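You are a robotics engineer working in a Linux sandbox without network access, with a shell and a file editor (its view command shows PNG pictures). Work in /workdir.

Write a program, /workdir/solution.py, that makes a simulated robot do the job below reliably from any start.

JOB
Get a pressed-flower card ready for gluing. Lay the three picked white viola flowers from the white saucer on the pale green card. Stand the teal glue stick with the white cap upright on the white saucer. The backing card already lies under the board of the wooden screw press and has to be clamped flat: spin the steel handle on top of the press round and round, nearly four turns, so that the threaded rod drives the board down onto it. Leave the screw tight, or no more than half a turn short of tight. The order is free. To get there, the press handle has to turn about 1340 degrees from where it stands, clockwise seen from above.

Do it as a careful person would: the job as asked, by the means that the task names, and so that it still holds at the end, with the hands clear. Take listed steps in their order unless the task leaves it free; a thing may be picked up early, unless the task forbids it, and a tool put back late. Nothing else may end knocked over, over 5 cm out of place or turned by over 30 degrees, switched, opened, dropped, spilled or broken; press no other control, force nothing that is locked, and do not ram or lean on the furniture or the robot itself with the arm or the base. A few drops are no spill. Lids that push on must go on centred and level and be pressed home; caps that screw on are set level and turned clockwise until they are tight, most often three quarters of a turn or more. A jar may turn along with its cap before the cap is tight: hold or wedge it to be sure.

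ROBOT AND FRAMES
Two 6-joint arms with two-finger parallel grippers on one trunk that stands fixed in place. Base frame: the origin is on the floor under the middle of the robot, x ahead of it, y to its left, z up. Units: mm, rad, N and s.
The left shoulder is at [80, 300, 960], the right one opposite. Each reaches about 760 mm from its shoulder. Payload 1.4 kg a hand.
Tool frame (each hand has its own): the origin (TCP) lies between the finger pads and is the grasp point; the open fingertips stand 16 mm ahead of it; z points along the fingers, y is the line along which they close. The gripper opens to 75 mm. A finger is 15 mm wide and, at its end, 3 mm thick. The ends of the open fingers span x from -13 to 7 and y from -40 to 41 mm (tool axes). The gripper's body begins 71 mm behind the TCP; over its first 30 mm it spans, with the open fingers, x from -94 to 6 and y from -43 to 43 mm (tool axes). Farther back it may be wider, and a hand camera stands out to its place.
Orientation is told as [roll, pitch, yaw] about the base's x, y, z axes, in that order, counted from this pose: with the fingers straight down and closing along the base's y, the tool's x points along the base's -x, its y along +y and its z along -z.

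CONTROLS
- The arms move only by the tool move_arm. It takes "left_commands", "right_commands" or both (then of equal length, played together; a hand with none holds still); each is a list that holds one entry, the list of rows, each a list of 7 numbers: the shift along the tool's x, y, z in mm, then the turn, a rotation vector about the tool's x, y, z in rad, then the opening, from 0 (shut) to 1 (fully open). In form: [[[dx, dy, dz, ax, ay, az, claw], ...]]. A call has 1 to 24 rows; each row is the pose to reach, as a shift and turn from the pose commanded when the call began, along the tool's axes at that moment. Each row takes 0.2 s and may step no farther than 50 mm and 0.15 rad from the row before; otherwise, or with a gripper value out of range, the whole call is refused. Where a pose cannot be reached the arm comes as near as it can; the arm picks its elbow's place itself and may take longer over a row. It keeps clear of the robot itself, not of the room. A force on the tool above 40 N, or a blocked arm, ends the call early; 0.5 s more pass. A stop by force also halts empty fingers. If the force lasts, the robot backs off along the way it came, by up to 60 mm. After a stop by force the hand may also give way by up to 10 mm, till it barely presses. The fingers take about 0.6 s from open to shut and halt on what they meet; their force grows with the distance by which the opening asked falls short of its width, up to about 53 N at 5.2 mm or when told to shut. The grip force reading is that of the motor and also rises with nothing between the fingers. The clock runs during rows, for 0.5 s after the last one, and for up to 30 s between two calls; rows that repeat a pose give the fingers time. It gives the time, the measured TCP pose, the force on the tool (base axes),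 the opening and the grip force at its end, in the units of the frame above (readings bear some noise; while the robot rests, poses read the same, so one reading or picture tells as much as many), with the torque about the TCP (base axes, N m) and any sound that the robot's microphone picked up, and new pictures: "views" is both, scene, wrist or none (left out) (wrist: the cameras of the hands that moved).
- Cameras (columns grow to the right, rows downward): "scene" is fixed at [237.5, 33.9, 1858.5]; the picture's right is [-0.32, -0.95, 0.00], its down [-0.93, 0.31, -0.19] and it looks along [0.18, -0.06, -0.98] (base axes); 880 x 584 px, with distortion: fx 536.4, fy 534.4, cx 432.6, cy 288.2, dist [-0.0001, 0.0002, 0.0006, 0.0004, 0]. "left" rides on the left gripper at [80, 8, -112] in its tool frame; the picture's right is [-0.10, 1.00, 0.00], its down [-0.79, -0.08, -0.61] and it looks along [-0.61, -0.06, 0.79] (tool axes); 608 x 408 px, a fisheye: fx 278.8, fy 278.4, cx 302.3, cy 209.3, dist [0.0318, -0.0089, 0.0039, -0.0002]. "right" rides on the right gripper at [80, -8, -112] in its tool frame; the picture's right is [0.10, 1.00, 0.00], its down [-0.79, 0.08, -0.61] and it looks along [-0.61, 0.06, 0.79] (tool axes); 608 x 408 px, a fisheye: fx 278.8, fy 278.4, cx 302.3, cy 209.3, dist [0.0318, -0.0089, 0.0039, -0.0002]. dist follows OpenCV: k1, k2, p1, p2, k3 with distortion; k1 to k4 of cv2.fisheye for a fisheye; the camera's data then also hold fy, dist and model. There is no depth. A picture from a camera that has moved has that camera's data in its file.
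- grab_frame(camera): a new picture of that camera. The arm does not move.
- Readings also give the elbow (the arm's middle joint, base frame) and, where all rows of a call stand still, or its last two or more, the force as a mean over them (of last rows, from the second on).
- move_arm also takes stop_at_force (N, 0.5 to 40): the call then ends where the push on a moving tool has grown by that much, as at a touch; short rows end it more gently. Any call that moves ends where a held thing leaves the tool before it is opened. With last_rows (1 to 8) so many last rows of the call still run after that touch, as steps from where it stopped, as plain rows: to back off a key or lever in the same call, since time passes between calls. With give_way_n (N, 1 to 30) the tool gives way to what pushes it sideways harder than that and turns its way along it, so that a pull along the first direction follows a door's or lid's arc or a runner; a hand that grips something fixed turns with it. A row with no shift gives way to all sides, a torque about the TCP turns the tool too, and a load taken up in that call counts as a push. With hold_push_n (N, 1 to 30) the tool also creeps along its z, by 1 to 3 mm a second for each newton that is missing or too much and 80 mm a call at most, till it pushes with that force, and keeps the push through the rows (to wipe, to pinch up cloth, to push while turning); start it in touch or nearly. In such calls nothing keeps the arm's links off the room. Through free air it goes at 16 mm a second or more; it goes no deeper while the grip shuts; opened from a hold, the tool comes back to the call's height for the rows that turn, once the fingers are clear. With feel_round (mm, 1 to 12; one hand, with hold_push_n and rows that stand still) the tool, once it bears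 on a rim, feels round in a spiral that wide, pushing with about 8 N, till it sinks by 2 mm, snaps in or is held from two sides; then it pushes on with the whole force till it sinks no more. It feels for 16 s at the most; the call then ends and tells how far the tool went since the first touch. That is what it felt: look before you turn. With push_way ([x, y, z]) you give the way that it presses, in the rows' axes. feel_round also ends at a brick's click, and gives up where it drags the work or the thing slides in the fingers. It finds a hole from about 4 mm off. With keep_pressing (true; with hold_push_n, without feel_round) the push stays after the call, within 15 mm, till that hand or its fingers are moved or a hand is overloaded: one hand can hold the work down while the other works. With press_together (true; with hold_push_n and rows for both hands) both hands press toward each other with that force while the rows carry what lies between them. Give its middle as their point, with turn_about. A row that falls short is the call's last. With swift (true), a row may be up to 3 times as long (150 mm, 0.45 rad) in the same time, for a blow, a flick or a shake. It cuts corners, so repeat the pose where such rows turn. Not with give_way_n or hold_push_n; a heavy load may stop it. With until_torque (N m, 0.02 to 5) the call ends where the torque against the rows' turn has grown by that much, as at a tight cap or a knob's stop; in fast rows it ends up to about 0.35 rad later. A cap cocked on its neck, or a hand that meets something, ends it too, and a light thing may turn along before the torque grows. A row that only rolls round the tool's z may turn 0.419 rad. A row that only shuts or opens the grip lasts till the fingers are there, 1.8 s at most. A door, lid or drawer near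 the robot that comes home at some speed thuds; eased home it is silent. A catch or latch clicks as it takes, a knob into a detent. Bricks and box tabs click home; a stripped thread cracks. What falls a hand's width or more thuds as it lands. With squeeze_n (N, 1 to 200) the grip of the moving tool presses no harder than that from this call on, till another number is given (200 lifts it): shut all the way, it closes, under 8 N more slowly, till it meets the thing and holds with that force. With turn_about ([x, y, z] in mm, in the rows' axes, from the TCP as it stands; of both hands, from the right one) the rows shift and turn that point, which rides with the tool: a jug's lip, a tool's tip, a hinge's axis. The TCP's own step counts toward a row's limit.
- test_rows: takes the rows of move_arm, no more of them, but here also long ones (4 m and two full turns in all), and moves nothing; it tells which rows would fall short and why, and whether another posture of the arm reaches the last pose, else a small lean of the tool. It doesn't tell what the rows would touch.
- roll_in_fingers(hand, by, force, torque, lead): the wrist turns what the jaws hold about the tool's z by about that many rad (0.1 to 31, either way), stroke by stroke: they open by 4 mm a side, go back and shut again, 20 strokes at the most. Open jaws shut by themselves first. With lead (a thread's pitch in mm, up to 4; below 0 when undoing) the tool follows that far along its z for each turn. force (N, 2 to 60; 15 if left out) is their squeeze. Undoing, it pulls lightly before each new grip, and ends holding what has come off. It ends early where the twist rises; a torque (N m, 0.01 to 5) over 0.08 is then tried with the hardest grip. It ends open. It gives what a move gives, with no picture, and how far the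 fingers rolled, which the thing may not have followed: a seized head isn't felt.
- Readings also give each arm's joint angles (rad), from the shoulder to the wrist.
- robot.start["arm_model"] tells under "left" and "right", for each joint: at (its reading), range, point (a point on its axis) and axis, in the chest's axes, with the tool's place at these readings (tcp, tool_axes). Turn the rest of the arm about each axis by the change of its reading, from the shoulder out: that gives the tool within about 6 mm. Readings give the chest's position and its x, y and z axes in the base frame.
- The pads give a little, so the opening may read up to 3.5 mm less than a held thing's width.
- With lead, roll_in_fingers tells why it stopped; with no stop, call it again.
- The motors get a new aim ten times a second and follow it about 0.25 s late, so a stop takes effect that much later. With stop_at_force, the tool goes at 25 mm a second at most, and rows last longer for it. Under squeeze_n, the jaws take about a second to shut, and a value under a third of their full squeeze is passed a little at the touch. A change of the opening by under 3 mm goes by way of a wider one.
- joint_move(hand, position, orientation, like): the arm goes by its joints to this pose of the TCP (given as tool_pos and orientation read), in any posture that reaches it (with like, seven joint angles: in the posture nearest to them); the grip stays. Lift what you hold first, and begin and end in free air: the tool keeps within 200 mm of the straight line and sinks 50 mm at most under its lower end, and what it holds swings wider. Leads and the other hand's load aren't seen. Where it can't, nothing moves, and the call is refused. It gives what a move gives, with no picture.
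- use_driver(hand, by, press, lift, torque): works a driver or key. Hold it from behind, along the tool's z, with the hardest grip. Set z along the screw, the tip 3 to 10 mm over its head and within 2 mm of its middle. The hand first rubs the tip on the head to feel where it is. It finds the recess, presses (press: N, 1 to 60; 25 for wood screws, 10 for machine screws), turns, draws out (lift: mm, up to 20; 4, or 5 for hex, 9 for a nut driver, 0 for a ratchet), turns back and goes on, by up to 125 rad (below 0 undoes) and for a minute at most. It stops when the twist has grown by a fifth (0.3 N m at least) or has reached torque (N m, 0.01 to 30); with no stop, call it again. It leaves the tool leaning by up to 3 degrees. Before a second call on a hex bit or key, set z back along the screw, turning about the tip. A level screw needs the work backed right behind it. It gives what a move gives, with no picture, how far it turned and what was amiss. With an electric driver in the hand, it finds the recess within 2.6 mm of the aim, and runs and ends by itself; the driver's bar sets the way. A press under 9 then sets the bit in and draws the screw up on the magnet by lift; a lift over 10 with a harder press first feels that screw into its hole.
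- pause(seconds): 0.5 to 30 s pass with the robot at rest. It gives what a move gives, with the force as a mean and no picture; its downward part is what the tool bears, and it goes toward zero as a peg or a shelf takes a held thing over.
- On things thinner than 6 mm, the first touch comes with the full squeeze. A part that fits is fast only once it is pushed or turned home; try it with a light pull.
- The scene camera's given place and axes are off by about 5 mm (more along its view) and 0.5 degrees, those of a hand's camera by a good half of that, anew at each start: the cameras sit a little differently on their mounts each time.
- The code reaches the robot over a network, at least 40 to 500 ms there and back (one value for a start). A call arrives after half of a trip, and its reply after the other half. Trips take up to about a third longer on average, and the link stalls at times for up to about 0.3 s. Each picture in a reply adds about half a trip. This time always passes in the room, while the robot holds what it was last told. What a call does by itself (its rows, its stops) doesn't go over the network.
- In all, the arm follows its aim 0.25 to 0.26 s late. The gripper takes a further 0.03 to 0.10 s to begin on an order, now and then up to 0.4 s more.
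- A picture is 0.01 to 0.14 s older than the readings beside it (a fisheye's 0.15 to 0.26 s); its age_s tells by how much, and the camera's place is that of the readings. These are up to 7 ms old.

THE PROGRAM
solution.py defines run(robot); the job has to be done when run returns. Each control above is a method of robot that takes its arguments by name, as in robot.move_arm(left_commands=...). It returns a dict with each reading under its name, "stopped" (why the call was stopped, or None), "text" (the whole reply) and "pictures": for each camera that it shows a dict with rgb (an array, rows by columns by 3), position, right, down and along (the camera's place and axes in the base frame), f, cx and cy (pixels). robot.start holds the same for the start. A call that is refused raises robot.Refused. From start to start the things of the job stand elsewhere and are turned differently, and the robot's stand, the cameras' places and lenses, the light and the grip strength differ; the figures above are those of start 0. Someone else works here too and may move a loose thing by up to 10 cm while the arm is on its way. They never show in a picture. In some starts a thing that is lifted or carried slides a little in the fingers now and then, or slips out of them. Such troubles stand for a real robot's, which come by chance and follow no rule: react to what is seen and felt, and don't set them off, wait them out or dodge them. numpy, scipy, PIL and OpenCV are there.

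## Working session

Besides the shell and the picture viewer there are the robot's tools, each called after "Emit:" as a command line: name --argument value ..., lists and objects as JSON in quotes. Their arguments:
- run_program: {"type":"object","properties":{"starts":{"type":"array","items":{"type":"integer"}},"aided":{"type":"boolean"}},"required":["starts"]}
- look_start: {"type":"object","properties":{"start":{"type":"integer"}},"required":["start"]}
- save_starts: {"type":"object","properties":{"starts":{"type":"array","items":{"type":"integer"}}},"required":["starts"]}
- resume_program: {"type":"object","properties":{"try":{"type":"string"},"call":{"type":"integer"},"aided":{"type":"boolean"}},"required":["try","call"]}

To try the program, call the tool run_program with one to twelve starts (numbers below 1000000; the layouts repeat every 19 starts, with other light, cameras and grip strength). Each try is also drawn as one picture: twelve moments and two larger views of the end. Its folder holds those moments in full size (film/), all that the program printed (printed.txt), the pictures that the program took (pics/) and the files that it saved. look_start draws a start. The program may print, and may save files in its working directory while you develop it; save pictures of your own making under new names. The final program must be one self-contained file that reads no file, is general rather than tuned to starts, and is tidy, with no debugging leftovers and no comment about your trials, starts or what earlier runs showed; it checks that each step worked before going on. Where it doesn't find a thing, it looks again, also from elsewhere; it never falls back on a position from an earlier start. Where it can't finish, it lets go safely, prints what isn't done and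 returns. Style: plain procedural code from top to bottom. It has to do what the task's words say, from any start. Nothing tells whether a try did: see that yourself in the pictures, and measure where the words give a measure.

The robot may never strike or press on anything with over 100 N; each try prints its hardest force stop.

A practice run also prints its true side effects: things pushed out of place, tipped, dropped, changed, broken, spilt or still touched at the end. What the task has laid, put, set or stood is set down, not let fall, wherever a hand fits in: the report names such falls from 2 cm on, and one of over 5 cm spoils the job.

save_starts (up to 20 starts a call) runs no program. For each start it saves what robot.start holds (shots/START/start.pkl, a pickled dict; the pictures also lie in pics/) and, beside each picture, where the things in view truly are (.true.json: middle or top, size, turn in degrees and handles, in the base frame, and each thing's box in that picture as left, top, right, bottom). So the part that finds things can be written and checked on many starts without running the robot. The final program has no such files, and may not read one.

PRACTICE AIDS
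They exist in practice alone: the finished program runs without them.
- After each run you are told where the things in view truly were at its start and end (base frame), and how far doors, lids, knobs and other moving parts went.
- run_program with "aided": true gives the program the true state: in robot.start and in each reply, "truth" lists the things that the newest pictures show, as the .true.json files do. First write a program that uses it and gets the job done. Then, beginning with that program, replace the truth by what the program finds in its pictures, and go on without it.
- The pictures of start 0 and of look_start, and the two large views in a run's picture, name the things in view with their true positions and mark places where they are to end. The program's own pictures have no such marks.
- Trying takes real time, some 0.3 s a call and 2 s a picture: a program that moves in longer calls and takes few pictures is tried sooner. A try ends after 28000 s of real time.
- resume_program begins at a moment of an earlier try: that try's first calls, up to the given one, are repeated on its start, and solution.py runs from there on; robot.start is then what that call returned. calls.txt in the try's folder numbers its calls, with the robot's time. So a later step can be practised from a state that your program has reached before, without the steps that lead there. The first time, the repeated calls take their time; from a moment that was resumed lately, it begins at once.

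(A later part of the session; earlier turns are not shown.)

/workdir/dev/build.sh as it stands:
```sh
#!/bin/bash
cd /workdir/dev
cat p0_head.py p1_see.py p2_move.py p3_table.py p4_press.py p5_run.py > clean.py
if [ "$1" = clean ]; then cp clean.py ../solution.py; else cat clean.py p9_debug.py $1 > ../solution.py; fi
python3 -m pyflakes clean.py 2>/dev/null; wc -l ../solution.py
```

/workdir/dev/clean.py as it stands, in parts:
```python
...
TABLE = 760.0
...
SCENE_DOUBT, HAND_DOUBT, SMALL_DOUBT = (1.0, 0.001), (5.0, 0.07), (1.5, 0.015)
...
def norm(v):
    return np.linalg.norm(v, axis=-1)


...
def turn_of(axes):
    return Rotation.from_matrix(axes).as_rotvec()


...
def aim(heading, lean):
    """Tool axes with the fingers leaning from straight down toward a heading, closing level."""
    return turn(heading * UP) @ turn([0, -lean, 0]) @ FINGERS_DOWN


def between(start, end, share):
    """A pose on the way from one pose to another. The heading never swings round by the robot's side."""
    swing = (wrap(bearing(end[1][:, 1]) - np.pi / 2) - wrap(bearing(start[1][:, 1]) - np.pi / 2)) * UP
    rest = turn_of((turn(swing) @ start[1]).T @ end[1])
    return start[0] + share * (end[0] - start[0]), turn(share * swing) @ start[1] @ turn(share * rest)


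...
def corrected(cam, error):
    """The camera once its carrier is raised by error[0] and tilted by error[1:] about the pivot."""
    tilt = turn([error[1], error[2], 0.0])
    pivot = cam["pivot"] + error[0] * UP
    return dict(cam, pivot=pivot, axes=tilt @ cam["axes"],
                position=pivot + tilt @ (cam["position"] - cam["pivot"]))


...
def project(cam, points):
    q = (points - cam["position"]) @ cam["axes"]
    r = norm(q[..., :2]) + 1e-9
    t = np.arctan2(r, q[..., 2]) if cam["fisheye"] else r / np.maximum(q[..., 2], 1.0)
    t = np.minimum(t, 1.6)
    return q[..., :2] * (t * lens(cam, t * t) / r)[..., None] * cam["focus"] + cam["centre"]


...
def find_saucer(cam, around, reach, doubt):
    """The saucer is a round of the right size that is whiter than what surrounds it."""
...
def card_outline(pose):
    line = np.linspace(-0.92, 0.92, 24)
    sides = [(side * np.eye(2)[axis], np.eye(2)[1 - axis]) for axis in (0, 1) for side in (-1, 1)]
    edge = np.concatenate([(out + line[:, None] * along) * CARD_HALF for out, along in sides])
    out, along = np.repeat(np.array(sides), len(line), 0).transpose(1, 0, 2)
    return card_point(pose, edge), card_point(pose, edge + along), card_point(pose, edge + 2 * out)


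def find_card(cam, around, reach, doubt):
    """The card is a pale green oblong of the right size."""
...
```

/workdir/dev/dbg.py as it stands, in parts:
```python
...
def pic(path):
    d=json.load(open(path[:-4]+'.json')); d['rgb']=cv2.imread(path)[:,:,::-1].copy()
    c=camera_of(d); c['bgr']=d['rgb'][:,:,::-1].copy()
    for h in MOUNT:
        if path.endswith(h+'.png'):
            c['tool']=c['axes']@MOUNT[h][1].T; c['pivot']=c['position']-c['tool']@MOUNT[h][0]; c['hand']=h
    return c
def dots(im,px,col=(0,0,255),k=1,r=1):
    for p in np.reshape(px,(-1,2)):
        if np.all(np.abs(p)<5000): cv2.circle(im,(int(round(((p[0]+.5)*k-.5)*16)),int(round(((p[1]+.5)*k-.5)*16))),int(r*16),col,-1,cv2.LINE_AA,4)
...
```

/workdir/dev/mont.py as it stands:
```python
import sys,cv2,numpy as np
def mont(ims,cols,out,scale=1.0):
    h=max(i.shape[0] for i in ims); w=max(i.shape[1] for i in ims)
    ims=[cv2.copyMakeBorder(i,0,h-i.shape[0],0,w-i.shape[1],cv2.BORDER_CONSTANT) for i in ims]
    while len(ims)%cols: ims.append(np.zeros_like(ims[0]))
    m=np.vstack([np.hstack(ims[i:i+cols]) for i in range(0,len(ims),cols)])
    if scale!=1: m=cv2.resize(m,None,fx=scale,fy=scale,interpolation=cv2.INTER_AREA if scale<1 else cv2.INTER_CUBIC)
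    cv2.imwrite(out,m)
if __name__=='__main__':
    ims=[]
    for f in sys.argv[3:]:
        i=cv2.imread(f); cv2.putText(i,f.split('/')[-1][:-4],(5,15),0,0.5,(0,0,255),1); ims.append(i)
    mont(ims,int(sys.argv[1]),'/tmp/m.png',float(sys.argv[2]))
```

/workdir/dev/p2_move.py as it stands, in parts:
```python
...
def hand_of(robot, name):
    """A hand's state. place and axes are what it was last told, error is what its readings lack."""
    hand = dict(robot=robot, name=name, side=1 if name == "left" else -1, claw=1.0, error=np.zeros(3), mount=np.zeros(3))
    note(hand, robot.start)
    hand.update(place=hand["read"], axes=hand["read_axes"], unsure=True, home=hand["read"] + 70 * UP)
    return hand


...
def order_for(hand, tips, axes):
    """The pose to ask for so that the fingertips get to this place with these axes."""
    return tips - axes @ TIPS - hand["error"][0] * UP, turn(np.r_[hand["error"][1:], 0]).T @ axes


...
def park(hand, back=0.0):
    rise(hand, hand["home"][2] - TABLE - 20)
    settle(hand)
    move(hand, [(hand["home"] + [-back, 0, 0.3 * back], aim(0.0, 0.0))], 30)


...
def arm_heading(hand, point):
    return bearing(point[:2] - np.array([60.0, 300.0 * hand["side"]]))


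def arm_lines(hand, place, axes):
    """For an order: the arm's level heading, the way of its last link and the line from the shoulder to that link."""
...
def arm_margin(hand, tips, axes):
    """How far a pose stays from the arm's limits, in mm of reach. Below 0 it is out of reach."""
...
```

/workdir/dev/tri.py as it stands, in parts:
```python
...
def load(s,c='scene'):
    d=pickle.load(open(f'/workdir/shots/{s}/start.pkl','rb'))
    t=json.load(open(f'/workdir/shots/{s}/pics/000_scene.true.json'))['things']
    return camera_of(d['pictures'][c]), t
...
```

View /workdir/runs/013_start443/film.png

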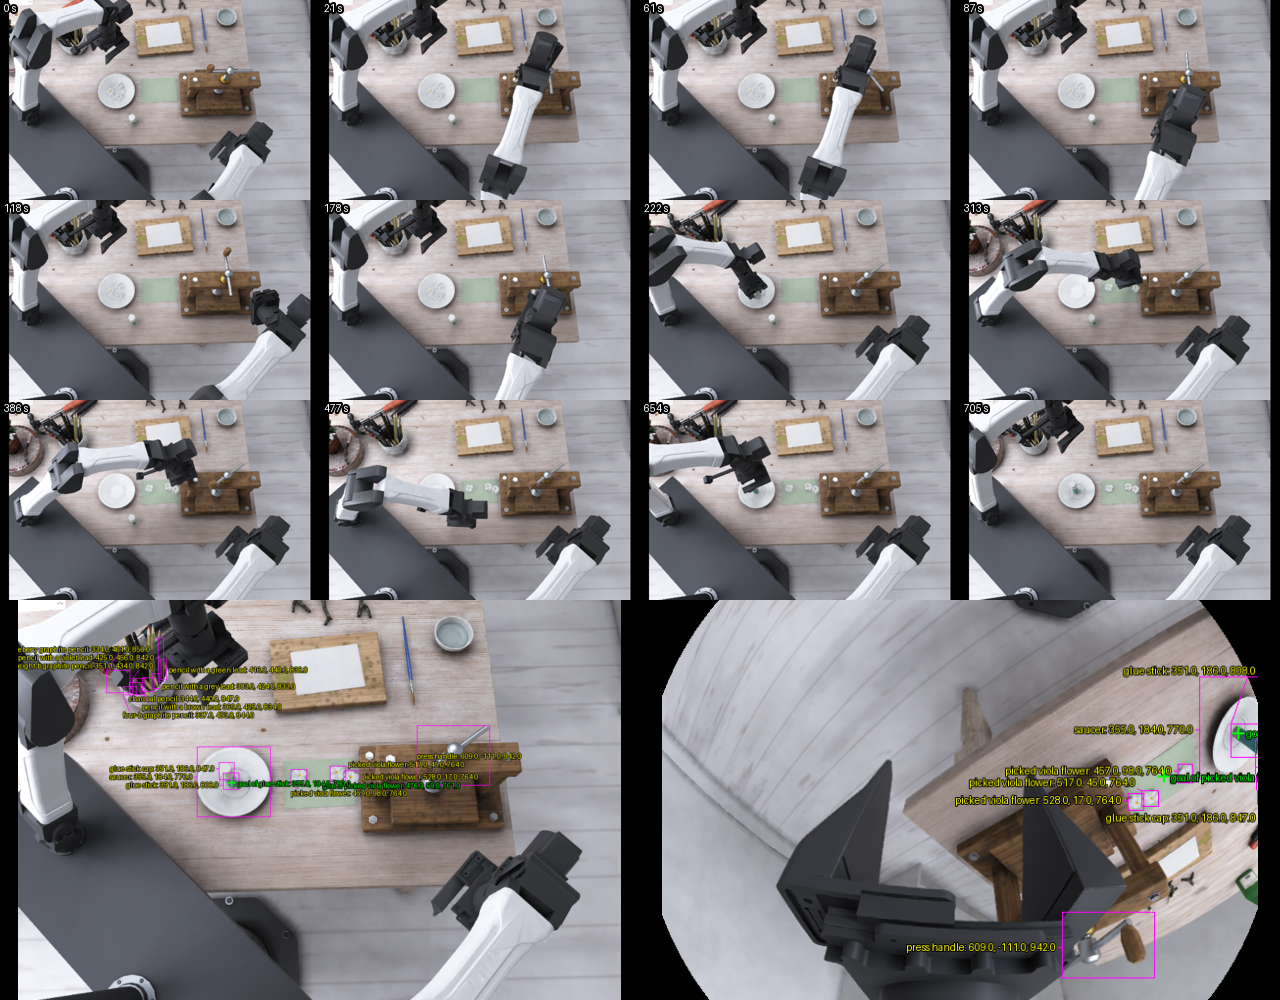

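```bash
cd /workdir/runs; awk '$1>=197 && $1<=236' 013_start443/trace.txt | grep -v 'PIC\|find_stick' | cut -c1-190; echo ...; awk '$1>=305 && $1<=347' 013_start443/trace.txt | grep -v 'PIC\|find_stick\|find_saucer' | cut -c1-190
```

```text
 197.1     send l cmd [337.5 193.9 900.9] off [-0.2  2.2 -1.5] tips [339.2 195.3 883.5] F [3.7, -1.2, 0.5] w 75.0
 197.1 mount_error [0.945, 1.159, 2.313] 
 197.1 find_saucer {'pose': [353.6, 175.1], 'error': [-9.172, 0.088, 0.094], 'share': 1.0, 'extent': 0.96} 
 197.1 find_flowers [[338.0, 194.1, 770.0], [345.3, 152.2, 770.0], [380.6, 187.8, 770.0]] 
 199.3     send l cmd [466.   75.9 910.1] off [1.  4.1 3.2] tips [469.2  78.9 888.3] F [-4.7, 2.6, -0.7] w 75.0
 199.3 find_saucer None 
 199.3 find_card {'pose': [477.797, 49.316, 2.395], 'error': [-0.555, 0.018, 0.004], 'share': 1.0, 'extent': 1.0} 
 199.3 find_flowers [] 
 201.8     send l cmd [332.1 184.2 910.1] off [ 1.8  0.6 -0.3] tips [335.7 184.1 884.7] F [3.5, -2.2, 0.5] w 75.0
 201.8 find_saucer {'pose': [354.3, 176.0], 'error': [-13.392, 0.093, 0.094], 'share': 1.0, 'extent': 1.0} 
 201.8 find_flowers [[338.6, 195.3, 770.0], [345.8, 153.3, 770.0], [381.3, 189.0, 770.0]] 
 201.8 plan_flower {'worth': 4.53, 'flower': [338.6, 195.3, 770.0], 'local': [-36.0, -16.0], 'heading': 0.86, 'lean': 0.6} tips [335.7 184.2 880.5] w 75.0
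 201.8 plan_flower {'worth': 12.76, 'flower': [345.8, 153.3, 770.0], 'local': [-36.0, -16.0], 'heading': -1.7, 'lean': 0.6} tips [335.7 184.2 880.5] w 75.0
 201.8 plan_flower {'worth': 12.51, 'flower': [381.3, 189.0, 770.0], 'local': [-36.0, -16.0], 'heading': 0.37, 'lean': 0.6} tips [335.7 184.2 880.5] w 75.0
 205.2     send l cmd [332.1 184.2 910.1] off [ 2.6  0.8 -0.5] tips [336.6 184.3 880.3] F [1.9, -1.0, -0.6] w 47.1
 208.8     send l cmd [346.9 161.5 829.2] off [2.9 0.8 4.1] tips [349.  154.3 806.1] F [0.2, -0.7, 3.4] w 47.1
 208.8 find_saucer None 
 208.8 find_flowers [[379.5, 191.7, 770.0], [336.4, 198.5, 770.0], [344.6, 156.8, 770.0]] 
 210.2     send l cmd [345.6 165.  813.4] off [1.9 0.1 4.1] tips [346.6 157.1 790.3] F [-1.0, -0.9, 3.3] w 47.1
 211.0     send l cmd [344.4 164.8 809.4] off [ 2.3 -0.   4. ] tips [345.8 156.8 786.2] F [-0.1, -1.2, 2.3] w 47.1
 211.8     send l cmd [343.6 164.8 805.4] off [ 1.6 -0.8  3.1] tips [344.3 156.  781.3] F [-0.7, 0.9, 1.2] w 47.1
 212.6     send l cmd [343.8 165.3 801.4] off [ 1.6 -0.2  3.5] tips [344.5 157.1 777.7] F [-0.5, -0.1, 1.8] w 47.1
 213.4     send l cmd [343.8 165.2 798.9] off [ 2.1 -0.2  2.5] tips [345.  157.  774.2] F [-0.9, -0.8, 1.8] w 47.1
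 214.2     send l cmd [343.8 165.2 796.4] off [2.  0.  1.8] tips [344.9 157.2 771. ] F [-0.1, 0.1, 1.5] w 47.1
 214.9     send l cmd [343.8 165.2 793.9] off [ 2.4 -0.1  2.8] tips [345.3 157.1 769.5] F [-0.5, -0.6, 2.0] w 47.1
 215.7     send l cmd [343.8 165.2 791.4] off [ 2.3 -0.1  3.3] tips [345.3 157.1 767.5] F [0.0, -0.7, 3.2] w 47.1
 216.7     send l cmd [343.8 165.2 788.9] off [ 2.3 -0.1  5.3] tips [345.2 157.1 767. ] F [-1.1, -0.4, 4.4] w 47.1
 217.5     send l cmd [343.8 165.2 786.4] off [ 2.4 -0.1  7.2] tips [345.3 157.  766.4] F [-1.8, 1.3, 8.6] w 47.1
 218.3     send l cmd [343.8 165.2 788.3] off [ 2.  -0.8  5.9] tips [344.9 156.2 767. ] F [-0.8, 0.3, 5.6] w 47.1
 218.3 sink True tips [344.9 156.2 767. ] w 47.1 goal [344.6 156.8 770.2]
 218.3 find_saucer {'pose': [351.0, 178.8], 'error': [-13.317, 0.077, 0.104], 'share': 0.98, 'extent': 0.68} 
 218.3 find_flowers [[377.9, 191.5, 770.0], [335.3, 197.7, 770.0], [343.8, 155.8, 770.0]] 
 220.9     send l cmd [343.8 165.2 788.3] off [ 3.8 -2.   6.3] tips [346.7 154.7 767.7] F [-1.0, 0.1, 5.4] w 29.7
 220.9 take_flower True tips [346.7 154.7 767.7] w 29.7
 222.5     send l cmd [343.8 165.2 825.9] off [-4.2  0.2 -4.3] tips [338.3 157.  794.7] F [-0.3, -0.4, -3.5] w 29.7
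 225.7     send l cmd [508.8  41.9 826.1] off [0.5 2.2 5.7] tips [515.7  38.7 804.8] F [-6.2, 2.7, 0.9] w 29.7
 225.7 carry True tips [515.7  38.7 804.8] w 29.7
 225.7 find_card {'pose': [483.889, 28.713, 2.387], 'error': [-0.0, 0.023, -0.008], 'share': 0.63, 'extent': 0.5} 
 225.7 find_flowers [[598.2, -33.7, 764.5]] 
 227.6     send l cmd [508.8  41.9 868. ] off [-2.5  3.4 -9.5] tips [512.4  40.1 831.3] F [0.3, 0.6, -2.1] w 29.7
 228.7     send l cmd [516.   22.1 867.9] off [0.4 2.  6.4] tips [521.7  17.7 847.3] F [-7.1, 4.7, -0.4] w 29.7
 228.7 carry True tips [521.7  17.7 847.3] w 29.7
 228.7 find_card {'pose': [476.169, 36.993, 2.389], 'error': [-0.001, 0.024, -0.005], 'share': 0.78, 'extent': 0.45} 
 228.7 find_flowers [] 
 231.1     send l cmd [508.3  30.5 806.4] off [ 1.8 -1.5  8.6] tips [515.4  22.6 788. ] F [0.9, -0.5, 2.3] w 29.7
 231.9     send l cmd [507.1  31.4 802.4] off [ 1.4 -1.8  7.9] tips [513.8  23.2 783.3] F [0.3, 1.0, 2.8] w 29.7
 232.7     send l cmd [506.9  32.  798.4] off [ 1.2 -2.   8.2] tips [513.3  23.6 779.6] F [-0.7, -0.6, 2.2] w 29.7
 233.4     send l cmd [506.9  32.2 794.4] off [ 0.7 -1.9  8.2] tips [512.8  23.9 775.6] F [-4.7, 1.7, 3.6] w 29.7
 234.5 STOPPED move_arm stopped in row 1 (left hand): the held thing left the tool; the commanded pose is now the measured one | time: 234.5
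 234.5     send l cmd [508.2  27.6 802.4] off [0. 0. 0.] tips [513.5  21.1 775.4] F [3.1, -0.8, 0.0] w 19.5
 234.5 sink False tips [513.5  21.1 775.4] w 19.5 goal [513.4  24.1 763.3]
 234.5 find_card {'pose': [465.127, 35.35, 2.398], 'error': [-0.002, 0.011, 0.009], 'share': 0.49, 'extent': 0.35} 
 234.5 find_flowers [[549.4, -20.4, 764.5]] 
 234.5 lay_flower None tips [513.5  21.1 775.4] w 19.5
...
 307.8     send l cmd [335.  210.9 787.4] off [ 2.2 -3.1  8.3] tips [338.6 199.4 766.3] F [-2.6, 0.2, 6.1] w 28.5
 307.8 take_flower True tips [338.6 199.4 766.3] w 28.5
 309.5     send l cmd [335.  210.9 828.4] off [-4.7  0.3 -3.3] tips [331.5 203.  795.6] F [-2.6, -0.7, -2.3] w 28.5
 313.2     send l cmd [507.9  38.2 828.4] off [ 1.4 -0.   5.1] tips [515.7  32.8 804. ] F [-3.8, 3.6, 0.0] w 28.5
 313.2 carry True tips [515.7  32.8 804. ] w 28.5
 313.2 find_card {'pose': [473.034, 46.3, 2.38], 'error': [-7.848, 0.035, -0.02], 'share': 0.89, 'extent': 0.61} 
 313.2 find_flowers [[457.7, 80.1, 764.5], [540.6, -12.1, 764.5], [591.7, -36.4, 764.5]] 
 315.0     send l cmd [503.9  38.4 808.9] off [ 3.2 -0.5  8.5] tips [513.5  32.5 787.9] F [0.1, 0.0, 1.9] w 28.5
 315.8     send l cmd [501.9  38.7 804.9] off [2.4 0.4 7.2] tips [510.6  33.7 782.6] F [0.0, 0.7, 1.3] w 28.5
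 316.6     send l cmd [501.6  38.3 800.9] off [3.3 0.4 8.3] tips [511.3  33.3 779.7] F [-0.8, 1.1, 2.4] w 28.5
 317.4     send l cmd [500.9  38.2 796.9] off [2.9 0.6 7.9] tips [510.1  33.4 775.3] F [-3.7, 2.4, 3.7] w 28.5
 318.1     send l cmd [500.9  38.  792.9] off [3.7 0.5 9.2] tips [511.   33.1 772.6] F [-0.3, 1.0, 2.1] w 28.5
 318.9     send l cmd [500.4  37.9 790.4] off [ 5.1 -0.3 11.1] tips [511.9  32.2 772.1] F [0.2, 1.7, 4.5] w 28.5
 319.7     send l cmd [499.3  38.5 787.9] off [ 6.7 -1.2 13.7] tips [512.5  31.8 772.2] F [-0.2, 0.9, 3.5] w 28.5
 320.5     send l cmd [497.9  39.2 785.4] off [ 8.9 -2.6 16. ] tips [513.4  31.  772.1] F [2.1, -0.3, 4.2] w 28.5
 321.3     send l cmd [495.9  40.4 782.9] off [11.4 -4.3 18.6] tips [514.1  30.5 772.3] F [2.8, -0.3, 4.9] w 28.5
 322.1     send l cmd [495.9  40.4 790.3] off [11.5 -4.1 12.6] tips [514.2  30.6 773.7] F [2.4, -1.3, 1.1] w 28.5
 322.1 sink True tips [514.2  30.6 773.7] w 28.5 goal [510.1  33.  763.3]
 322.1 find_card None 
 322.1 find_flowers [[464.3, 75.2, 764.5], [538.8, 10.8, 764.5], [554.6, -25.4, 764.5]] 
 322.1 lay_flower None tips [514.2  30.6 773.7] w 28.5
 323.8     send l cmd [495.9  40.4 790.3] off [12.7 -3.3 13. ] tips [515.4  31.5 774.1] F [1.6, 0.2, 1.6] w 42.6
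 325.2     send l cmd [495.9  40.4 815.3] off [ -1.3   3.4 -10. ] tips [500.6  38.6 775.6] F [0.4, 0.5, -2.4] w 42.6
 326.8     send l cmd [495.9  40.4 930.7] off [ 0.5 -0.1 -9.8] tips [502.4  35.1 891.2] F [0.6, 1.0, -2.6] w 42.6
 328.4     send l cmd [453.1  58.6 916.7] off [2.2 0.6 3.3] tips [457.3  57.9 888.4] F [2.3, -0.5, -0.1] w 42.6
 329.7     send l cmd [453.1  58.6 916.7] off [2.3 0.7 3. ] tips [457.4  58.  888.1] F [-2.2, 2.0, -1.0] w 74.7
 329.7 find_card {'pose': [472.51, 40.527, 2.398], 'error': [4.929, 0.034, -0.012], 'share': 0.91, 'extent': 0.91} 
 329.7 find_flowers [[452.8, 75.6, 764.5], [510.6, 26.8, 764.5], [524.094, -1.954, 764.5]] 
 332.3     send l cmd [331.  193.  916.7] off [-2.7 -2.1 -0.8] tips [330.2 190.2 884.2] F [2.8, -2.1, 0.7] w 74.7
 332.3 find_flowers [[462.4, 90.9, 764.5]] 
 332.3 plan_flower {'worth': -16.55, 'flower': [524.094, -1.954, 764.5], 'local': [0.0, 16.0], 'heading': -0.58, 'lean': 0.45} tips [330.5 190.7 886.3] w 74.7
 335.4     send l cmd [331.  193.  916.7] off [-2.2 -2.4 -0.8] tips [331.  190.3 886.3] F [2.3, -1.1, -0.4] w 46.5
 338.5     send l cmd [519.    1.4 830.5] off [ 1.1 -1.9 68.3] tips [525.4  -4.8 870.6] F [-8.6, 8.0, 19.7] w 46.5
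 338.5 find_card {'pose': [472.397, 38.567, 2.387], 'error': [-0.523, 0.007, -0.008], 'share': 0.84, 'extent': 0.38} 
 338.5 find_flowers [[513.3, 26.9, 764.5], [526.465, -2.473, 764.5]] 
 339.9     send l cmd [521.4   0.8 807.2] off [-0.6 -3.  88.3] tips [526.1  -6.9 867.4] F [-11.9, 11.6, 24.9] w 46.5
 340.7     send l cmd [521.6   3.5 803.2] off [-0.4 -6.2 91.1] tips [526.4  -7.7 866.3] F [-13.0, 12.0, 25.9] w 46.5
 341.5     send l cmd [521.6   6.6 799.2] off [ -0.1 -10.   93.7] tips [526.8  -8.6 865. ] F [-13.1, 12.2, 27.1] w 46.8
 342.3     send l cmd [521.4  10.3 795.2] off [  0.3 -14.   94.7] tips [526.9  -9.2 862.1] F [-13.6, 11.3, 27.6] w 46.8
 343.0     send l cmd [521.2  14.3 791.2] off [  0.8 -18.3  96.9] tips [527.2  -9.7 860.3] F [-13.4, 12.5, 28.1] w 46.8
 343.9     send l cmd [520.7  18.6 787.2] off [  1.6 -23.1  99.3] tips [527.6 -10.4 858.9] F [-14.5, 12.6, 28.1] w 46.8
 344.7     send l cmd [520.   23.4 783.2] off [  2.9 -28.1 102.3] tips [528.2 -10.9 858. ] F [-14.4, 12.6, 29.1] w 46.8
 345.5     send l cmd [519.   28.5 779.2] off [  5.1 -33.1 105.5] tips [529.5 -11.1 857.4] F [-14.2, 11.7, 28.4] w 47.1
 346.5 STOPPED move_arm stopped in row 1 (left hand): the force on the tool passed its limit at 40 N (the readings are from after the stop); the commanded pose is now the measured one | time
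 346.5     send l cmd [521.1  -1.5 889.9] off [0. 0. 0.] tips [526.3  -8.3 862.6] F [-2.0, 1.6, 3.1] w 46.8
 346.5 sink False tips [526.3  -8.3 862.6] w 46.8 goal [526.5  -2.5 762.7]
 346.5 take_flower False tips [526.3  -8.3 862.6] w 46.8
```

```bash
cd /workdir/runs; awk '$1>=305 && $1<=345' 013_start1150/trace.txt | grep -v 'PIC\|find_stick\|find_saucer' | cut -c1-190 | head -50; ls 013_start443/pics | wc -l; grep -n 'grab_frame' 013_start443/calls.txt | sed -n 10,24p | cut -c1-120
```

```text
 306.1     send l cmd [378.8 132.1 782.4] off [ 1.1 -0.1  4. ] tips [379.1 126.  768.7] F [-0.4, -0.5, 2.6] w 46.6
 307.2     send l cmd [378.8 132.1 779.9] off [ 1.7 -0.5  4.8] tips [379.8 125.7 767. ] F [-0.9, 0.7, 2.9] w 46.6
 308.3     send l cmd [378.8 132.1 777.4] off [ 1.7 -0.6  7.1] tips [379.8 125.6 766.8] F [-1.3, 0.2, 4.6] w 46.6
 309.4     send l cmd [378.8 132.1 774.9] off [ 1.9 -0.1  9.3] tips [380.  126.  766.5] F [-2.5, 0.1, 8.3] w 46.6
 310.5     send l cmd [378.8 132.1 777.4] off [ 1.6 -0.9  7.1] tips [379.7 125.2 766.8] F [-1.9, 1.4, 4.3] w 46.6
 310.5 sink True tips [379.7 125.2 766.8] w 46.6 goal [378.3 126.3 769.2]
 310.5 find_flowers [[369.4, 166.7, 770.0], [378.0, 125.1, 770.0], [471.3, -21.4, 764.5]] 
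 313.9     send l cmd [378.8 132.1 777.4] off [ 1.5 -2.1  7.1] tips [379.5 123.9 766.9] F [-2.9, 0.4, 4.1] w 29.5
 313.9 take_flower True tips [379.5 123.9 766.9] w 29.5
 315.6     send l cmd [378.8 132.1 816.6] off [-3.   1.6 -6.2] tips [374.6 127.7 792.7] F [-0.8, -0.3, -3.4] w 29.5
 317.6 STOPPED move_arm stopped in row 6 (left hand): the held thing left the tool; the commanded pose is now the measured one | time: 317.6
 317.6     send l cmd [420.1  98.6 814.8] off [0. 0. 0.] tips [421.3  92.7 797.1] F [6.8, -2.9, -1.3] w 19.5
 317.6 carry False tips [421.3  92.7 797.1] w 19.5
 317.6 find_card {'pose': [486.822, 8.686, 0.656], 'error': [1.796, -0.016, 0.011], 'share': 1.0, 'extent': 0.65} 
 317.6 find_flowers [[369.6, 166.3, 770.0], [398.7, 112.8, 773.3]] 
 319.5 JOINT left [420.1  98.6 814.8] [417.9, 99.6, 813.5]
 322.0     send l cmd [519.9  21.1 814.7] off [1.4 2.8 4.5] tips [526.6  20.6 800.3] F [-7.7, 5.8, 0.9] w 0.0
 322.0 carry True tips [526.6  20.6 800.3] w 0.0
 322.0 lay_flower None tips [526.6  20.6 800.3] w 0.0
 323.9     send l cmd [519.9  21.1 814.7] off [1.3 2.3 4.2] tips [526.5  20.2 800. ] F [-5.3, 2.7, 0.5] w 42.3
 325.5     send l cmd [519.9  21.1 839.7] off [-1.   2.7 -7.3] tips [523.9  20.7 813.3] F [-2.6, 2.1, -1.0] w 42.3
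 327.5     send l cmd [519.9  21.1 917.3] off [-0.1  2.7 -5.5] tips [524.8  20.8 892.7] F [-8.0, 5.0, -3.4] w 42.3
 329.3     send l cmd [453.2  31.6 904.7] off [ 4.3  0.3 -3.7] tips [460.6  29.8 881.3] F [5.8, -3.4, 0.3] w 42.3
 331.1     send l cmd [453.2  31.6 904.7] off [ 2.8  1.  -3.5] tips [459.   30.5 881.5] F [4.7, -2.3, 0.5] w 75.0
 331.1 find_card {'pose': [487.964, 4.826, 0.649], 'error': [2.495, -0.011, 0.008], 'share': 1.0, 'extent': 1.0} 
 331.1 find_flowers [[472.4, -28.1, 764.5]] 
 334.4     send l cmd [364.8 157.7 905. ] off [ 1.6 -2.4 -0.5] tips [368.4 154.4 884.5] F [3.2, -0.9, -0.5] w 75.0
 334.4 find_flowers [[373.5, 166.9, 770.0], [403.0, 113.1, 772.4]] 
 334.4 plan_flower {'worth': 12.0, 'flower': [373.5, 166.9, 770.0], 'local': [36.0, -16.0], 'heading': -0.92, 'lean': 0.45} tips [368.2 154.3 885. ] w 75.0
 334.4 plan_flower {'worth': 13.32, 'flower': [403.0, 113.1, 772.4], 'local': [36.0, -16.0], 'heading': -1.2, 'lean': 0.45} tips [368.2 154.3 885. ] w 75.0
 338.6     send l cmd [364.8 157.7 905. ] off [-0.1 -1.7 -1. ] tips [366.4 155.  884.5] F [1.8, -1.1, 0.5] w 46.9
 341.5     send l cmd [400.8 118.7 820.5] off [ 1.4 -0.6  6.2] tips [404.6 112.5 808.3] F [2.2, -0.3, 1.0] w 46.9
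 341.5 find_flowers [[370.8, 166.5, 770.0], [399.3, 113.0, 773.2], [471.6, -24.5, 764.5]] 
 343.8     send l cmd [397.1 118.6 805.1] off [1.3 0.5 5.6] tips [400.8 113.5 792.8] F [0.6, -0.5, 2.5] w 46.9
 344.9     send l cmd [396.3 118.3 801.1] off [ 1.5 -0.   4.8] tips [400.2 112.7 788. ] F [-0.1, -0.6, 3.3] w 46.9
200
73:73 172.2 s grab_frame
84:84 193.4 s grab_frame
87:87 197.2 s grab_frame
89:89 199.4 s grab_frame
91:91 201.8 s grab_frame
94:94 208.8 s grab_frame
106:106 218.3 s grab_frame
110:110 225.7 s grab_frame
113:113 228.8 s grab_frame
119:119 234.6 s grab_frame
126:126 243.3 s grab_frame
128:128 246.0 s grab_frame
131:131 252.4 s grab_frame
143:143 261.7 s grab_frame
147:147 268.8 s grab_frame
```

```bash
cd /workdir/runs/013_start443; ls pics | grep png | sed -n 12,34p | tr '\n' ' '; grep -n 'grab_frame' calls.txt | sed -n 13,34p | awk '{printf "%s:%s ", $1, $2}'
```

```text
085_right.png 095_right.png 108_right.png 111_left.png 114_left.png 116_left.png 119_left.png 132_left.png 137_left.png 140_left.png 147_left.png 154_left.png 156_left.png 160_left.png 172_left.png 177_left.png 186_left.png 193_left.png 195_left.png 198_left.png 214_left.png 219_left.png 230_left.png 89:89:199.4 91:91:201.8 94:94:208.8 106:106:218.3 110:110:225.7 113:113:228.8 119:119:234.6 126:126:243.3 128:128:246.0 131:131:252.4 143:143:261.7 147:147:268.8 156:156:276.0 162:162:283.4 164:164:285.8 167:167:293.1 182:182:304.7 186:186:313.5 197:197:322.2 203:203:329.8 205:205:332.4 208:208:338.5 
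```

```bash
cd /workdir/runs/013_start443/pics; python3 /workdir/dev/mont.py 3 0.85 114_left.png 137_left.png 140_left.png 147_left.png 219_left.png 230_left.png
```

```text
(no output)
```

View /tmp/m.png

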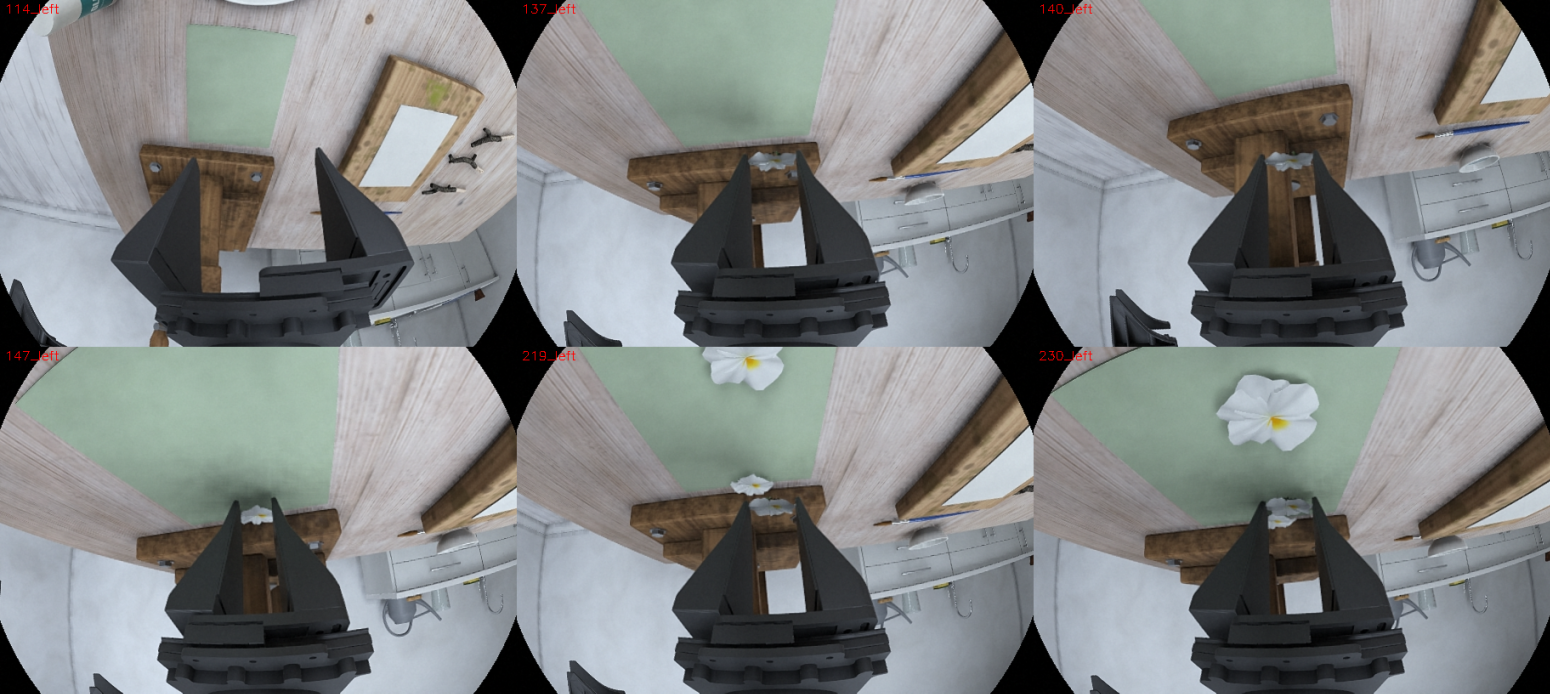

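```bash
cd /workdir/dev; cat dbg.py | head -50; cat ../runs/013_start443/pics/230_left.json | tr -d ' \n' | cut -c1-700
```

```text
import json,pickle,time,sys,glob
from mont import mont
exec(''.join(open('/workdir/dev/'+f).read() for f in 'p0_head.py p1_see.py p2_move.py p3_table.py p4_press.py p5_run.py'.split()))
np.set_printoptions(suppress=True, linewidth=200, precision=1)
MOUNT={'left':(np.array([80,8,-112.]),np.array([[-0.098,0.995,0],[-0.788,-0.077,-0.611],[-0.608,-0.059,0.792]]).T),'right':(np.array([80,-8,-112.]),np.array([[0.098,0.995,0],[-0.788,0.077,-0.611],[-0.608,0.06,0.792]]).T)}
def T(t,name): return [x for x in t if x['name']==name]
def shot(s):
    return pickle.load(open(f'/workdir/shots/{s}/start.pkl','rb')), json.load(open(f'/workdir/shots/{s}/pics/000_scene.true.json'))['things']
def pic(path):
    d=json.load(open(path[:-4]+'.json')); d['rgb']=cv2.imread(path)[:,:,::-1].copy()
    c=camera_of(d); c['bgr']=d['rgb'][:,:,::-1].copy()
    for h in MOUNT:
        if path.endswith(h+'.png'):
            c['tool']=c['axes']@MOUNT[h][1].T; c['pivot']=c['position']-c['tool']@MOUNT[h][0]; c['hand']=h
    return c
def dots(im,px,col=(0,0,255),k=1,r=1):
    for p in np.reshape(px,(-1,2)):
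        if np.all(np.abs(p)<5000): cv2.circle(im,(int(round(((p[0]+.5)*k-.5)*16)),int(round(((p[1]+.5)*k-.5)*16))),int(r*16),col,-1,cv2.LINE_AA,4)
def rep(f,true=(0,0),yaw=None):
    if not f: return 'NONE'
    r=str(f['pose'][:2]-np.array(true[:2]))
    if yaw is not None: r+=' y%.0f'%(np.degrees(wrap(2*(f['pose'][2]-np.radians(yaw))))/2)
    return r+' e'+str(f['error']*[1,57.3,57.3])+' %.2f/%.2f'%(f['share'],f['extent'])
{"position":[409.2,129.2,827.7],"right":[0.6993,0.7079,0.0992],"down":[0.0347,-0.1721,0.9844],"along":[0.714,-0.685,-0.145],"f":278.8,"cx":302.3,"cy":209.3,"fy":278.4,"dist":[0.0318,-0.0089,0.0039,-0.0002],"model":"fisheye","age_s":0.178}
```

```bash
cd /workdir/dev; cat > t30.py <<'EOF'
exec(open('dbg.py').read())
np.set_printoptions(precision=3)
D='../runs/013_start443/pics/'
ims=[]
for n in (114,137,140,147,219,230):
    c=pic(D+'%d_left.png'%n); c['position']=c['position']+c['tool']@np.array([0.945,1.159,2.313])
    for e0 in ([-13,0.08,0.10],[-22,0.11,0.08],[-5,0.11,0.08]):
        cc=corrected(c,np.array(e0))
        f=find_card(cc,[478,49],120,(15,0.07))
        print(n,e0,c['pivot'],f and (f['pose'],f['error']+e0,round(f['share'],2),round(f['extent'],2)))
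    if f:
        im=c['bgr'].copy(); dots(im,project(corrected(cc,f['error']),card_outline(f['pose'])[0])); ims.append(im)
cv2.imwrite('/tmp/m.png',np.vstack([np.hstack(ims[:3]),np.hstack((ims[3:]+[ims[0]*0]*3)[:3])]))
EOF
python3 t30.py
```

```text
114 [-13, 0.08, 0.1] [466.699  79.072 913.291] (array([478.02 ,  49.615,   2.395]), array([-9.743,  0.108,  0.097]), np.float64(1.0), np.float64(1.0))
114 [-22, 0.11, 0.08] [466.699  79.072 913.291] (array([477.995,  49.631,   2.393]), array([-9.746,  0.108,  0.096]), np.float64(1.0), np.float64(1.0))
114 [-5, 0.11, 0.08] [466.699  79.072 913.291] (array([477.992,  49.642,   2.393]), array([-9.73 ,  0.108,  0.096]), np.float64(1.0), np.float64(1.0))
137 [-13, 0.08, 0.1] [509.969  43.603 832.41 ] (array([475.028,  49.132,   2.385]), array([-24.129,   0.101,   0.094]), np.float64(1.0), np.float64(0.71))
137 [-22, 0.11, 0.08] [509.969  43.603 832.41 ] (array([475.045,  49.221,   2.383]), array([-24.126,   0.101,   0.094]), np.float64(1.0), np.float64(0.71))
137 [-5, 0.11, 0.08] [509.969  43.603 832.41 ] (array([506.179,  28.865,   2.384]), array([-5.005,  0.1  ,  0.093]), np.float64(0.57), np.float64(0.5))
140 [-13, 0.08, 0.1] [516.217  23.352 874.421] (array([474.272,  48.863,   2.382]), array([-22.749,   0.1  ,   0.088]), np.float64(1.0), np.float64(0.55))
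140 [-22, 0.11, 0.08] [516.217  23.352 874.421] (array([474.35,  48.97,   2.38]), array([-22.744,   0.101,   0.088]), np.float64(1.0), np.float64(0.55))
140 [-5, 0.11, 0.08] [516.217  23.352 874.421] (array([512.114,  27.662,   0.806]), array([-4.999,  0.1  ,  0.082]), np.float64(0.62), np.float64(0.46))
147 [-13, 0.08, 0.1] [508.645  27.578 802.775] (array([475.731,  50.053,   2.39 ]), array([-24.415,   0.1  ,   0.096]), np.float64(0.94), np.float64(0.66))
147 [-22, 0.11, 0.08] [508.645  27.578 802.775] (array([475.787,  50.136,   2.388]), array([-24.414,   0.1  ,   0.096]), np.float64(0.94), np.float64(0.66))
147 [-5, 0.11, 0.08] [508.645  27.578 802.775] (array([462.285,  30.251,   2.388]), array([-4.998,  0.114,  0.083]), np.float64(0.49), np.float64(0.35))
219 [-13, 0.08, 0.1] [508.233  37.365 833.318] (array([472.835,  46.587,   2.379]), array([-23.7  ,   0.102,   0.091]), np.float64(0.89), np.float64(0.61))
219 [-22, 0.11, 0.08] [508.233  37.365 833.318] (array([472.863,  46.678,   2.377]), array([-23.697,   0.102,   0.091]), np.float64(0.89), np.float64(0.61))
219 [-5, 0.11, 0.08] [508.233  37.365 833.318] None
230 [-13, 0.08, 0.1] [507.349  35.534 803.008] (array([509.385,  -5.247,   0.807]), array([-3.444,  0.066,  0.129]), np.float64(0.58), np.float64(0.54))
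230 [-22, 0.11, 0.08] [507.349  35.534 803.008] (array([473.865,  45.174,   2.376]), array([-24.683,   0.102,   0.094]), np.float64(0.93), np.float64(0.57))
230 [-5, 0.11, 0.08] [507.349  35.534 803.008] (array([514.691,  -2.93 ,   0.804]), array([-0.594,  0.106,  0.09 ]), np.float64(0.57), np.float64(0.54))
```

```bash
cd /workdir/dev; cat > t31.py <<'EOF'
exec(open('dbg.py').read())
import re
from multiprocessing import Pool
def work(d):
    tr=open(d+'/trace.txt').read()
    m=re.findall(r'mount_error \[(.*?)\]',tr); mount=np.array(eval(m[-1]))
    sau=np.array(eval(re.findall(r"find_saucer \{'pose': \[(.*?)\]",tr)[1])); card=np.array(eval(re.findall(r"find_card \{'pose': \[(.*?)\]",tr)[1]))
    out=[]; err=None
    for f in sorted(glob.glob(d+'/pics/*_left.png'))[1:34]:
        c=pic(f); c['position']=c['position']+c['tool']@mount
        if norm(sau-c['pivot'][:2])<170:
            fit=find_saucer(c,sau,120,HAND_DOUBT)
            if fit: err=fit['error']; out.append(('s',f,c['pivot'],c['tool'],fit['pose'],fit['error'],fit['share'],fit['extent']))
        if norm(card[:2]-c['pivot'][:2])<130 and err is not None:
            fits=[(find_card(corrected(c,err+[dz,0,0]),card,60,(12,0.04)),dz) for dz in (0,-10,10)]
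            fits=[(a,dz) for a,dz in fits if a]
            if fits:
                fit,dz=max(fits,key=lambda t:t[0]['share']+t[0]['extent'])
                out.append(('c',f,c['pivot'],c['tool'],fit['pose'],fit['error']+err+[dz,0,0],fit['share'],fit['extent']))
    return d,out
if __name__=='__main__':
    with Pool(2) as p: res=p.map(work,sorted(glob.glob('../runs/013_*')+glob.glob('../runs/011_*')))
    pickle.dump(res,open('errs.pkl','wb'))
EOF
time python3 t31.py; cat > t32.py <<'EOF'
exec(open('dbg.py').read())
res=pickle.load(open('errs.pkl','rb'))
hand=dict(side=1)
for d,out in res:
    out=[o for o in out if o[6]>0.88 and o[7]>0.5]
    z=np.array([o[5][0] for o in out]); row=[]
    A=[];B=[]
    for o in out:
        place,axes=o[2],o[3]
        _,link,_=arm_lines(hand,place,axes)
        L1=axes@[43.8,0,166.5]; L2=L1+73.9*link
        w=np.r_[o[5][1:],0]
        A.append(np.cross(w,L1)[2]); B.append(np.cross(w,L2)[2])
    A=np.array(A);B=np.array(B)
    k=np.polyfit(B,z,1)[0]
    print(d[8:],len(out),'tilt',np.mean([o[5][1:] for o in out],0)*57.3,'z %.1f..%.1f'%(z.min(),z.max()),'sd TCP %.1f j5 %.1f j4 %.1f k %.2f'%(z.std(),(z-A).std(),(z-B).std(),k),'range j4 %.1f'%np.ptp(z-B))
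EOF
python3 t32.py
```

```text
011_start11 26 tilt [-0.4 -0.8] z -2.2..2.7 sd TCP 1.6 j5 1.4 j4 1.5 k 2.63 range j4 4.0
011_start12 26 tilt [-0.1  0.7] z -3.7..-0.7 sd TCP 1.1 j5 1.0 j4 1.1 k 0.45 range j4 3.5
011_start13 24 tilt [ 0.8 -0.8] z -3.8..0.7 sd TCP 1.6 j5 1.6 j4 1.7 k -1.19 range j4 4.6
011_start14 27 tilt [ 0.1 -0.1] z -3.7..1.1 sd TCP 1.7 j5 1.6 j4 1.7 k 0.01 range j4 5.0
011_start15 26 tilt [-0.1 -1.6] z -3.8..0.7 sd TCP 1.4 j5 1.2 j4 1.2 k 1.26 range j4 3.5
011_start16 26 tilt [-0.4 -0.3] z -2.8..1.8 sd TCP 1.7 j5 1.7 j4 1.7 k 3.52 range j4 4.6
011_start17 24 tilt [0.6 1.4] z -6.0..-1.5 sd TCP 1.6 j5 1.7 j4 1.8 k -1.73 range j4 5.3
011_start18 24 tilt [0.9 2.8] z -10.9..-4.3 sd TCP 1.8 j5 1.3 j4 1.3 k 0.75 range j4 4.1
013_start1049 29 tilt [-2.2 -3.9] z -0.6..6.3 sd TCP 2.0 j5 1.2 j4 1.0 k 1.28 range j4 3.4
013_start1150 29 tilt [ 3.1 -1.4] z -4.0..-0.2 sd TCP 1.1 j5 1.1 j4 1.2 k 0.29 range j4 3.7
013_start140 29 tilt [-4.  -1.8] z -1.3..5.3 sd TCP 2.3 j5 1.0 j4 0.8 k 1.20 range j4 2.8
013_start241 23 tilt [ 0.8 -0.7] z -2.6..1.9 sd TCP 1.7 j5 1.7 j4 1.7 k 0.52 range j4 4.7
013_start342 26 tilt [-1.6 -0.2] z -2.9..1.5 sd TCP 1.4 j5 1.2 j4 1.3 k 1.82 range j4 4.4
013_start39 26 tilt [-0.8 -0.1] z -3.2..-0.2 sd TCP 0.9 j5 0.8 j4 0.9 k 0.16 range j4 2.8
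013_start443 25 tilt [5.6 5.5] z -24.7..-9.2 sd TCP 4.9 j5 1.9 j4 1.7 k 0.89 range j4 5.4
013_start544 27 tilt [0.  0.4] z -4.8..-0.7 sd TCP 1.2 j5 1.2 j4 1.2 k 0.06 range j4 4.2
013_start645 25 tilt [0.5 2.6] z -9.8..-2.7 sd TCP 2.0 j5 1.3 j4 1.2 k 0.96 range j4 3.7
013_start746 26 tilt [-0.3  0.3] z -4.8..0.1 sd TCP 1.4 j5 1.3 j4 1.3 k 0.82 range j4 4.0
013_start847 26 tilt [-0.2 -0.9] z -2.7..1.9 sd TCP 1.6 j5 1.4 j4 1.4 k 2.17 range j4 4.3
013_start948 25 tilt [0.5 1.1] z -4.4..0.9 sd TCP 1.7 j5 1.7 j4 1.8 k -1.30 range j4 5.6
real	0m57.947s
user	1m41.914s
sys	0m0.859s
```

```bash
cd /workdir/dev; cat > e6.py <<'EOF'
import pickle
def run(robot):
    left, right = hand_of(robot, "left"), hand_of(robot, "right")
    park(left); park(right)
    rng = np.random.default_rng(1)
    out = []
    while len(out) < 900:
        tips = np.array([rng.uniform(190, 440), rng.uniform(-40, 280), TABLE + rng.uniform(5, 60)])
        h, lean = arm_heading(left, tips) + rng.uniform(-1.9, 1.9), rng.uniform(-0.9, 1.25)
        axes = aim(h, lean)
        if arm_margin(left, tips, axes) < -8: continue
        end = order_for(left, tips, axes)
        mid = (np.array([430, 200, 850.]), aim(-0.2, 0.3))
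        poses = [mid] + [between(mid, (np.r_[430, 200, end[0][2]], end[1]), t) for t in (0.33, 0.66, 1.0)] + [end]
        rows = [np.r_[(p - left["place"]) @ left["axes"], turn_of(left["axes"].T @ a), 0.8].tolist() for p, a in poses]
        try:
            r = robot.test_rows(left_commands=[rows])
        except robot.Refused as e:
            out.append((tips, h, lean, "REF " + str(e))); continue
        if len(out) < 2: print(list(r), r["text"][:600])
        out.append((tips, h, lean, r["text"]))
    pickle.dump(out, open("probe.pkl", "wb"))
EOF
./build.sh e6.py
```

```text
1209 ../solution.py
```

Emit:
run_program --starts '[0]' --aided true

```text
start 0: the program ran to its end; ended at 335 s after 906 calls; force stops 0; side effects: none; picture: runs/014_start0/film.png
truly, at the start (base frame, mm): picked viola flower middle [336.0, 202.0, 769.0], turned 135.0 degrees; green mount board top [450.0, 47.0, 761.0], turned -47.0 degrees; picked viola flower middle [343.0, 159.0, 769.0], turned 135.0 degrees; picked viola flower middle [378.0, 194.0, 769.0], turned 135.0 degrees; glue stick middle [311.0, 42.0, 802.0], turned 135.0 degrees; saucer middle [354.0, 184.0, 770.0], turned 135.0 degrees; press handle middle [613.0, -103.0, 981.0], turned to 1080.0 degrees (shut 0.0, open 2520.0); pencil with a grey lead middle [383.0, 424.0, 833.0], turned -87.0 degrees; pencil with a brown lead middle [369.0, 425.0, 834.0], turned -121.0 degrees; eight-b graphite pencil middle [351.0, 434.0, 842.0], turned -95.0 degrees; pencil with a green lead middle [416.0, 440.0, 838.0], turned 18.0 degrees; charcoal pencil middle [344.0, 440.0, 847.0], turned 57.0 degrees; pencil with a violet lead middle [425.0, 456.0, 842.0], turned -23.0 degrees; pencil with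 a slate grey lead middle [345.0, 453.0, 844.0], turned -122.0 degrees; pencil with a yellow lead middle [361.0, 447.0, 821.0], turned -99.0 degrees; four-b graphite pencil middle [337.0, 453.0, 844.0], turned -159.0 degrees
truly, at the end (base frame, mm): picked viola flower middle [336.0, 202.0, 769.0], turned 135.0 degrees; green mount board top [450.0, 47.0, 761.0], turned -47.0 degrees; picked viola flower middle [343.0, 159.0, 769.0], turned 135.0 degrees; picked viola flower middle [378.0, 194.0, 769.0], turned 135.0 degrees; glue stick middle [311.0, 42.0, 802.0], turned 135.0 degrees; saucer middle [354.0, 184.0, 770.0], turned 135.0 degrees; press handle middle [613.0, -103.0, 981.0], turned to 1080.0 degrees (shut 0.0, open 2520.0); pencil with a grey lead middle [383.0, 424.0, 833.0], turned -87.0 degrees; charcoal pencil middle [344.0, 440.0, 847.0], turned 57.0 degrees; pencil with a brown lead middle [369.0, 425.0, 834.0], turned -121.0 degrees; eight-b graphite pencil middle [351.0, 434.0, 842.0], turned -95.0 degrees; pencil with a green lead middle [416.0, 440.0, 838.0], turned 18.0 degrees; pencil with a violet lead middle [425.0, 456.0, 842.0], turned -23.0 degrees; pencil with a slate grey lead middle [345.0, 453.0, 844.0], turned -122.0 degrees; four-b graphite pencil middle [337.0, 453.0, 844.0], turned -159.0 degrees; pencil with a sky blue lead middle [428.0, 464.0, 843.0], turned -4.0 degrees
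truly, parts that move: press handle turns from 0 (shut) to 2520 (open) degrees: 1080 at the start, 1080 to 1080 on the way, 1080 at the end
['stopped', 'text', 'every row is in reach', 'truth', 'pictures'] every row is in reach
['stopped', 'text', 'left hand would fall short', 'truth', 'pictures'] left hand would fall short: row 3, 4, 5 (row 3: joint 4 at its end (1 is at the shoulder); short by 3.0 mm and 0.087 rad; no clear posture reaches the last pose from here; it does with the tool turned by [-0.175, 0.017, 0.192] rad about the base axes)
```

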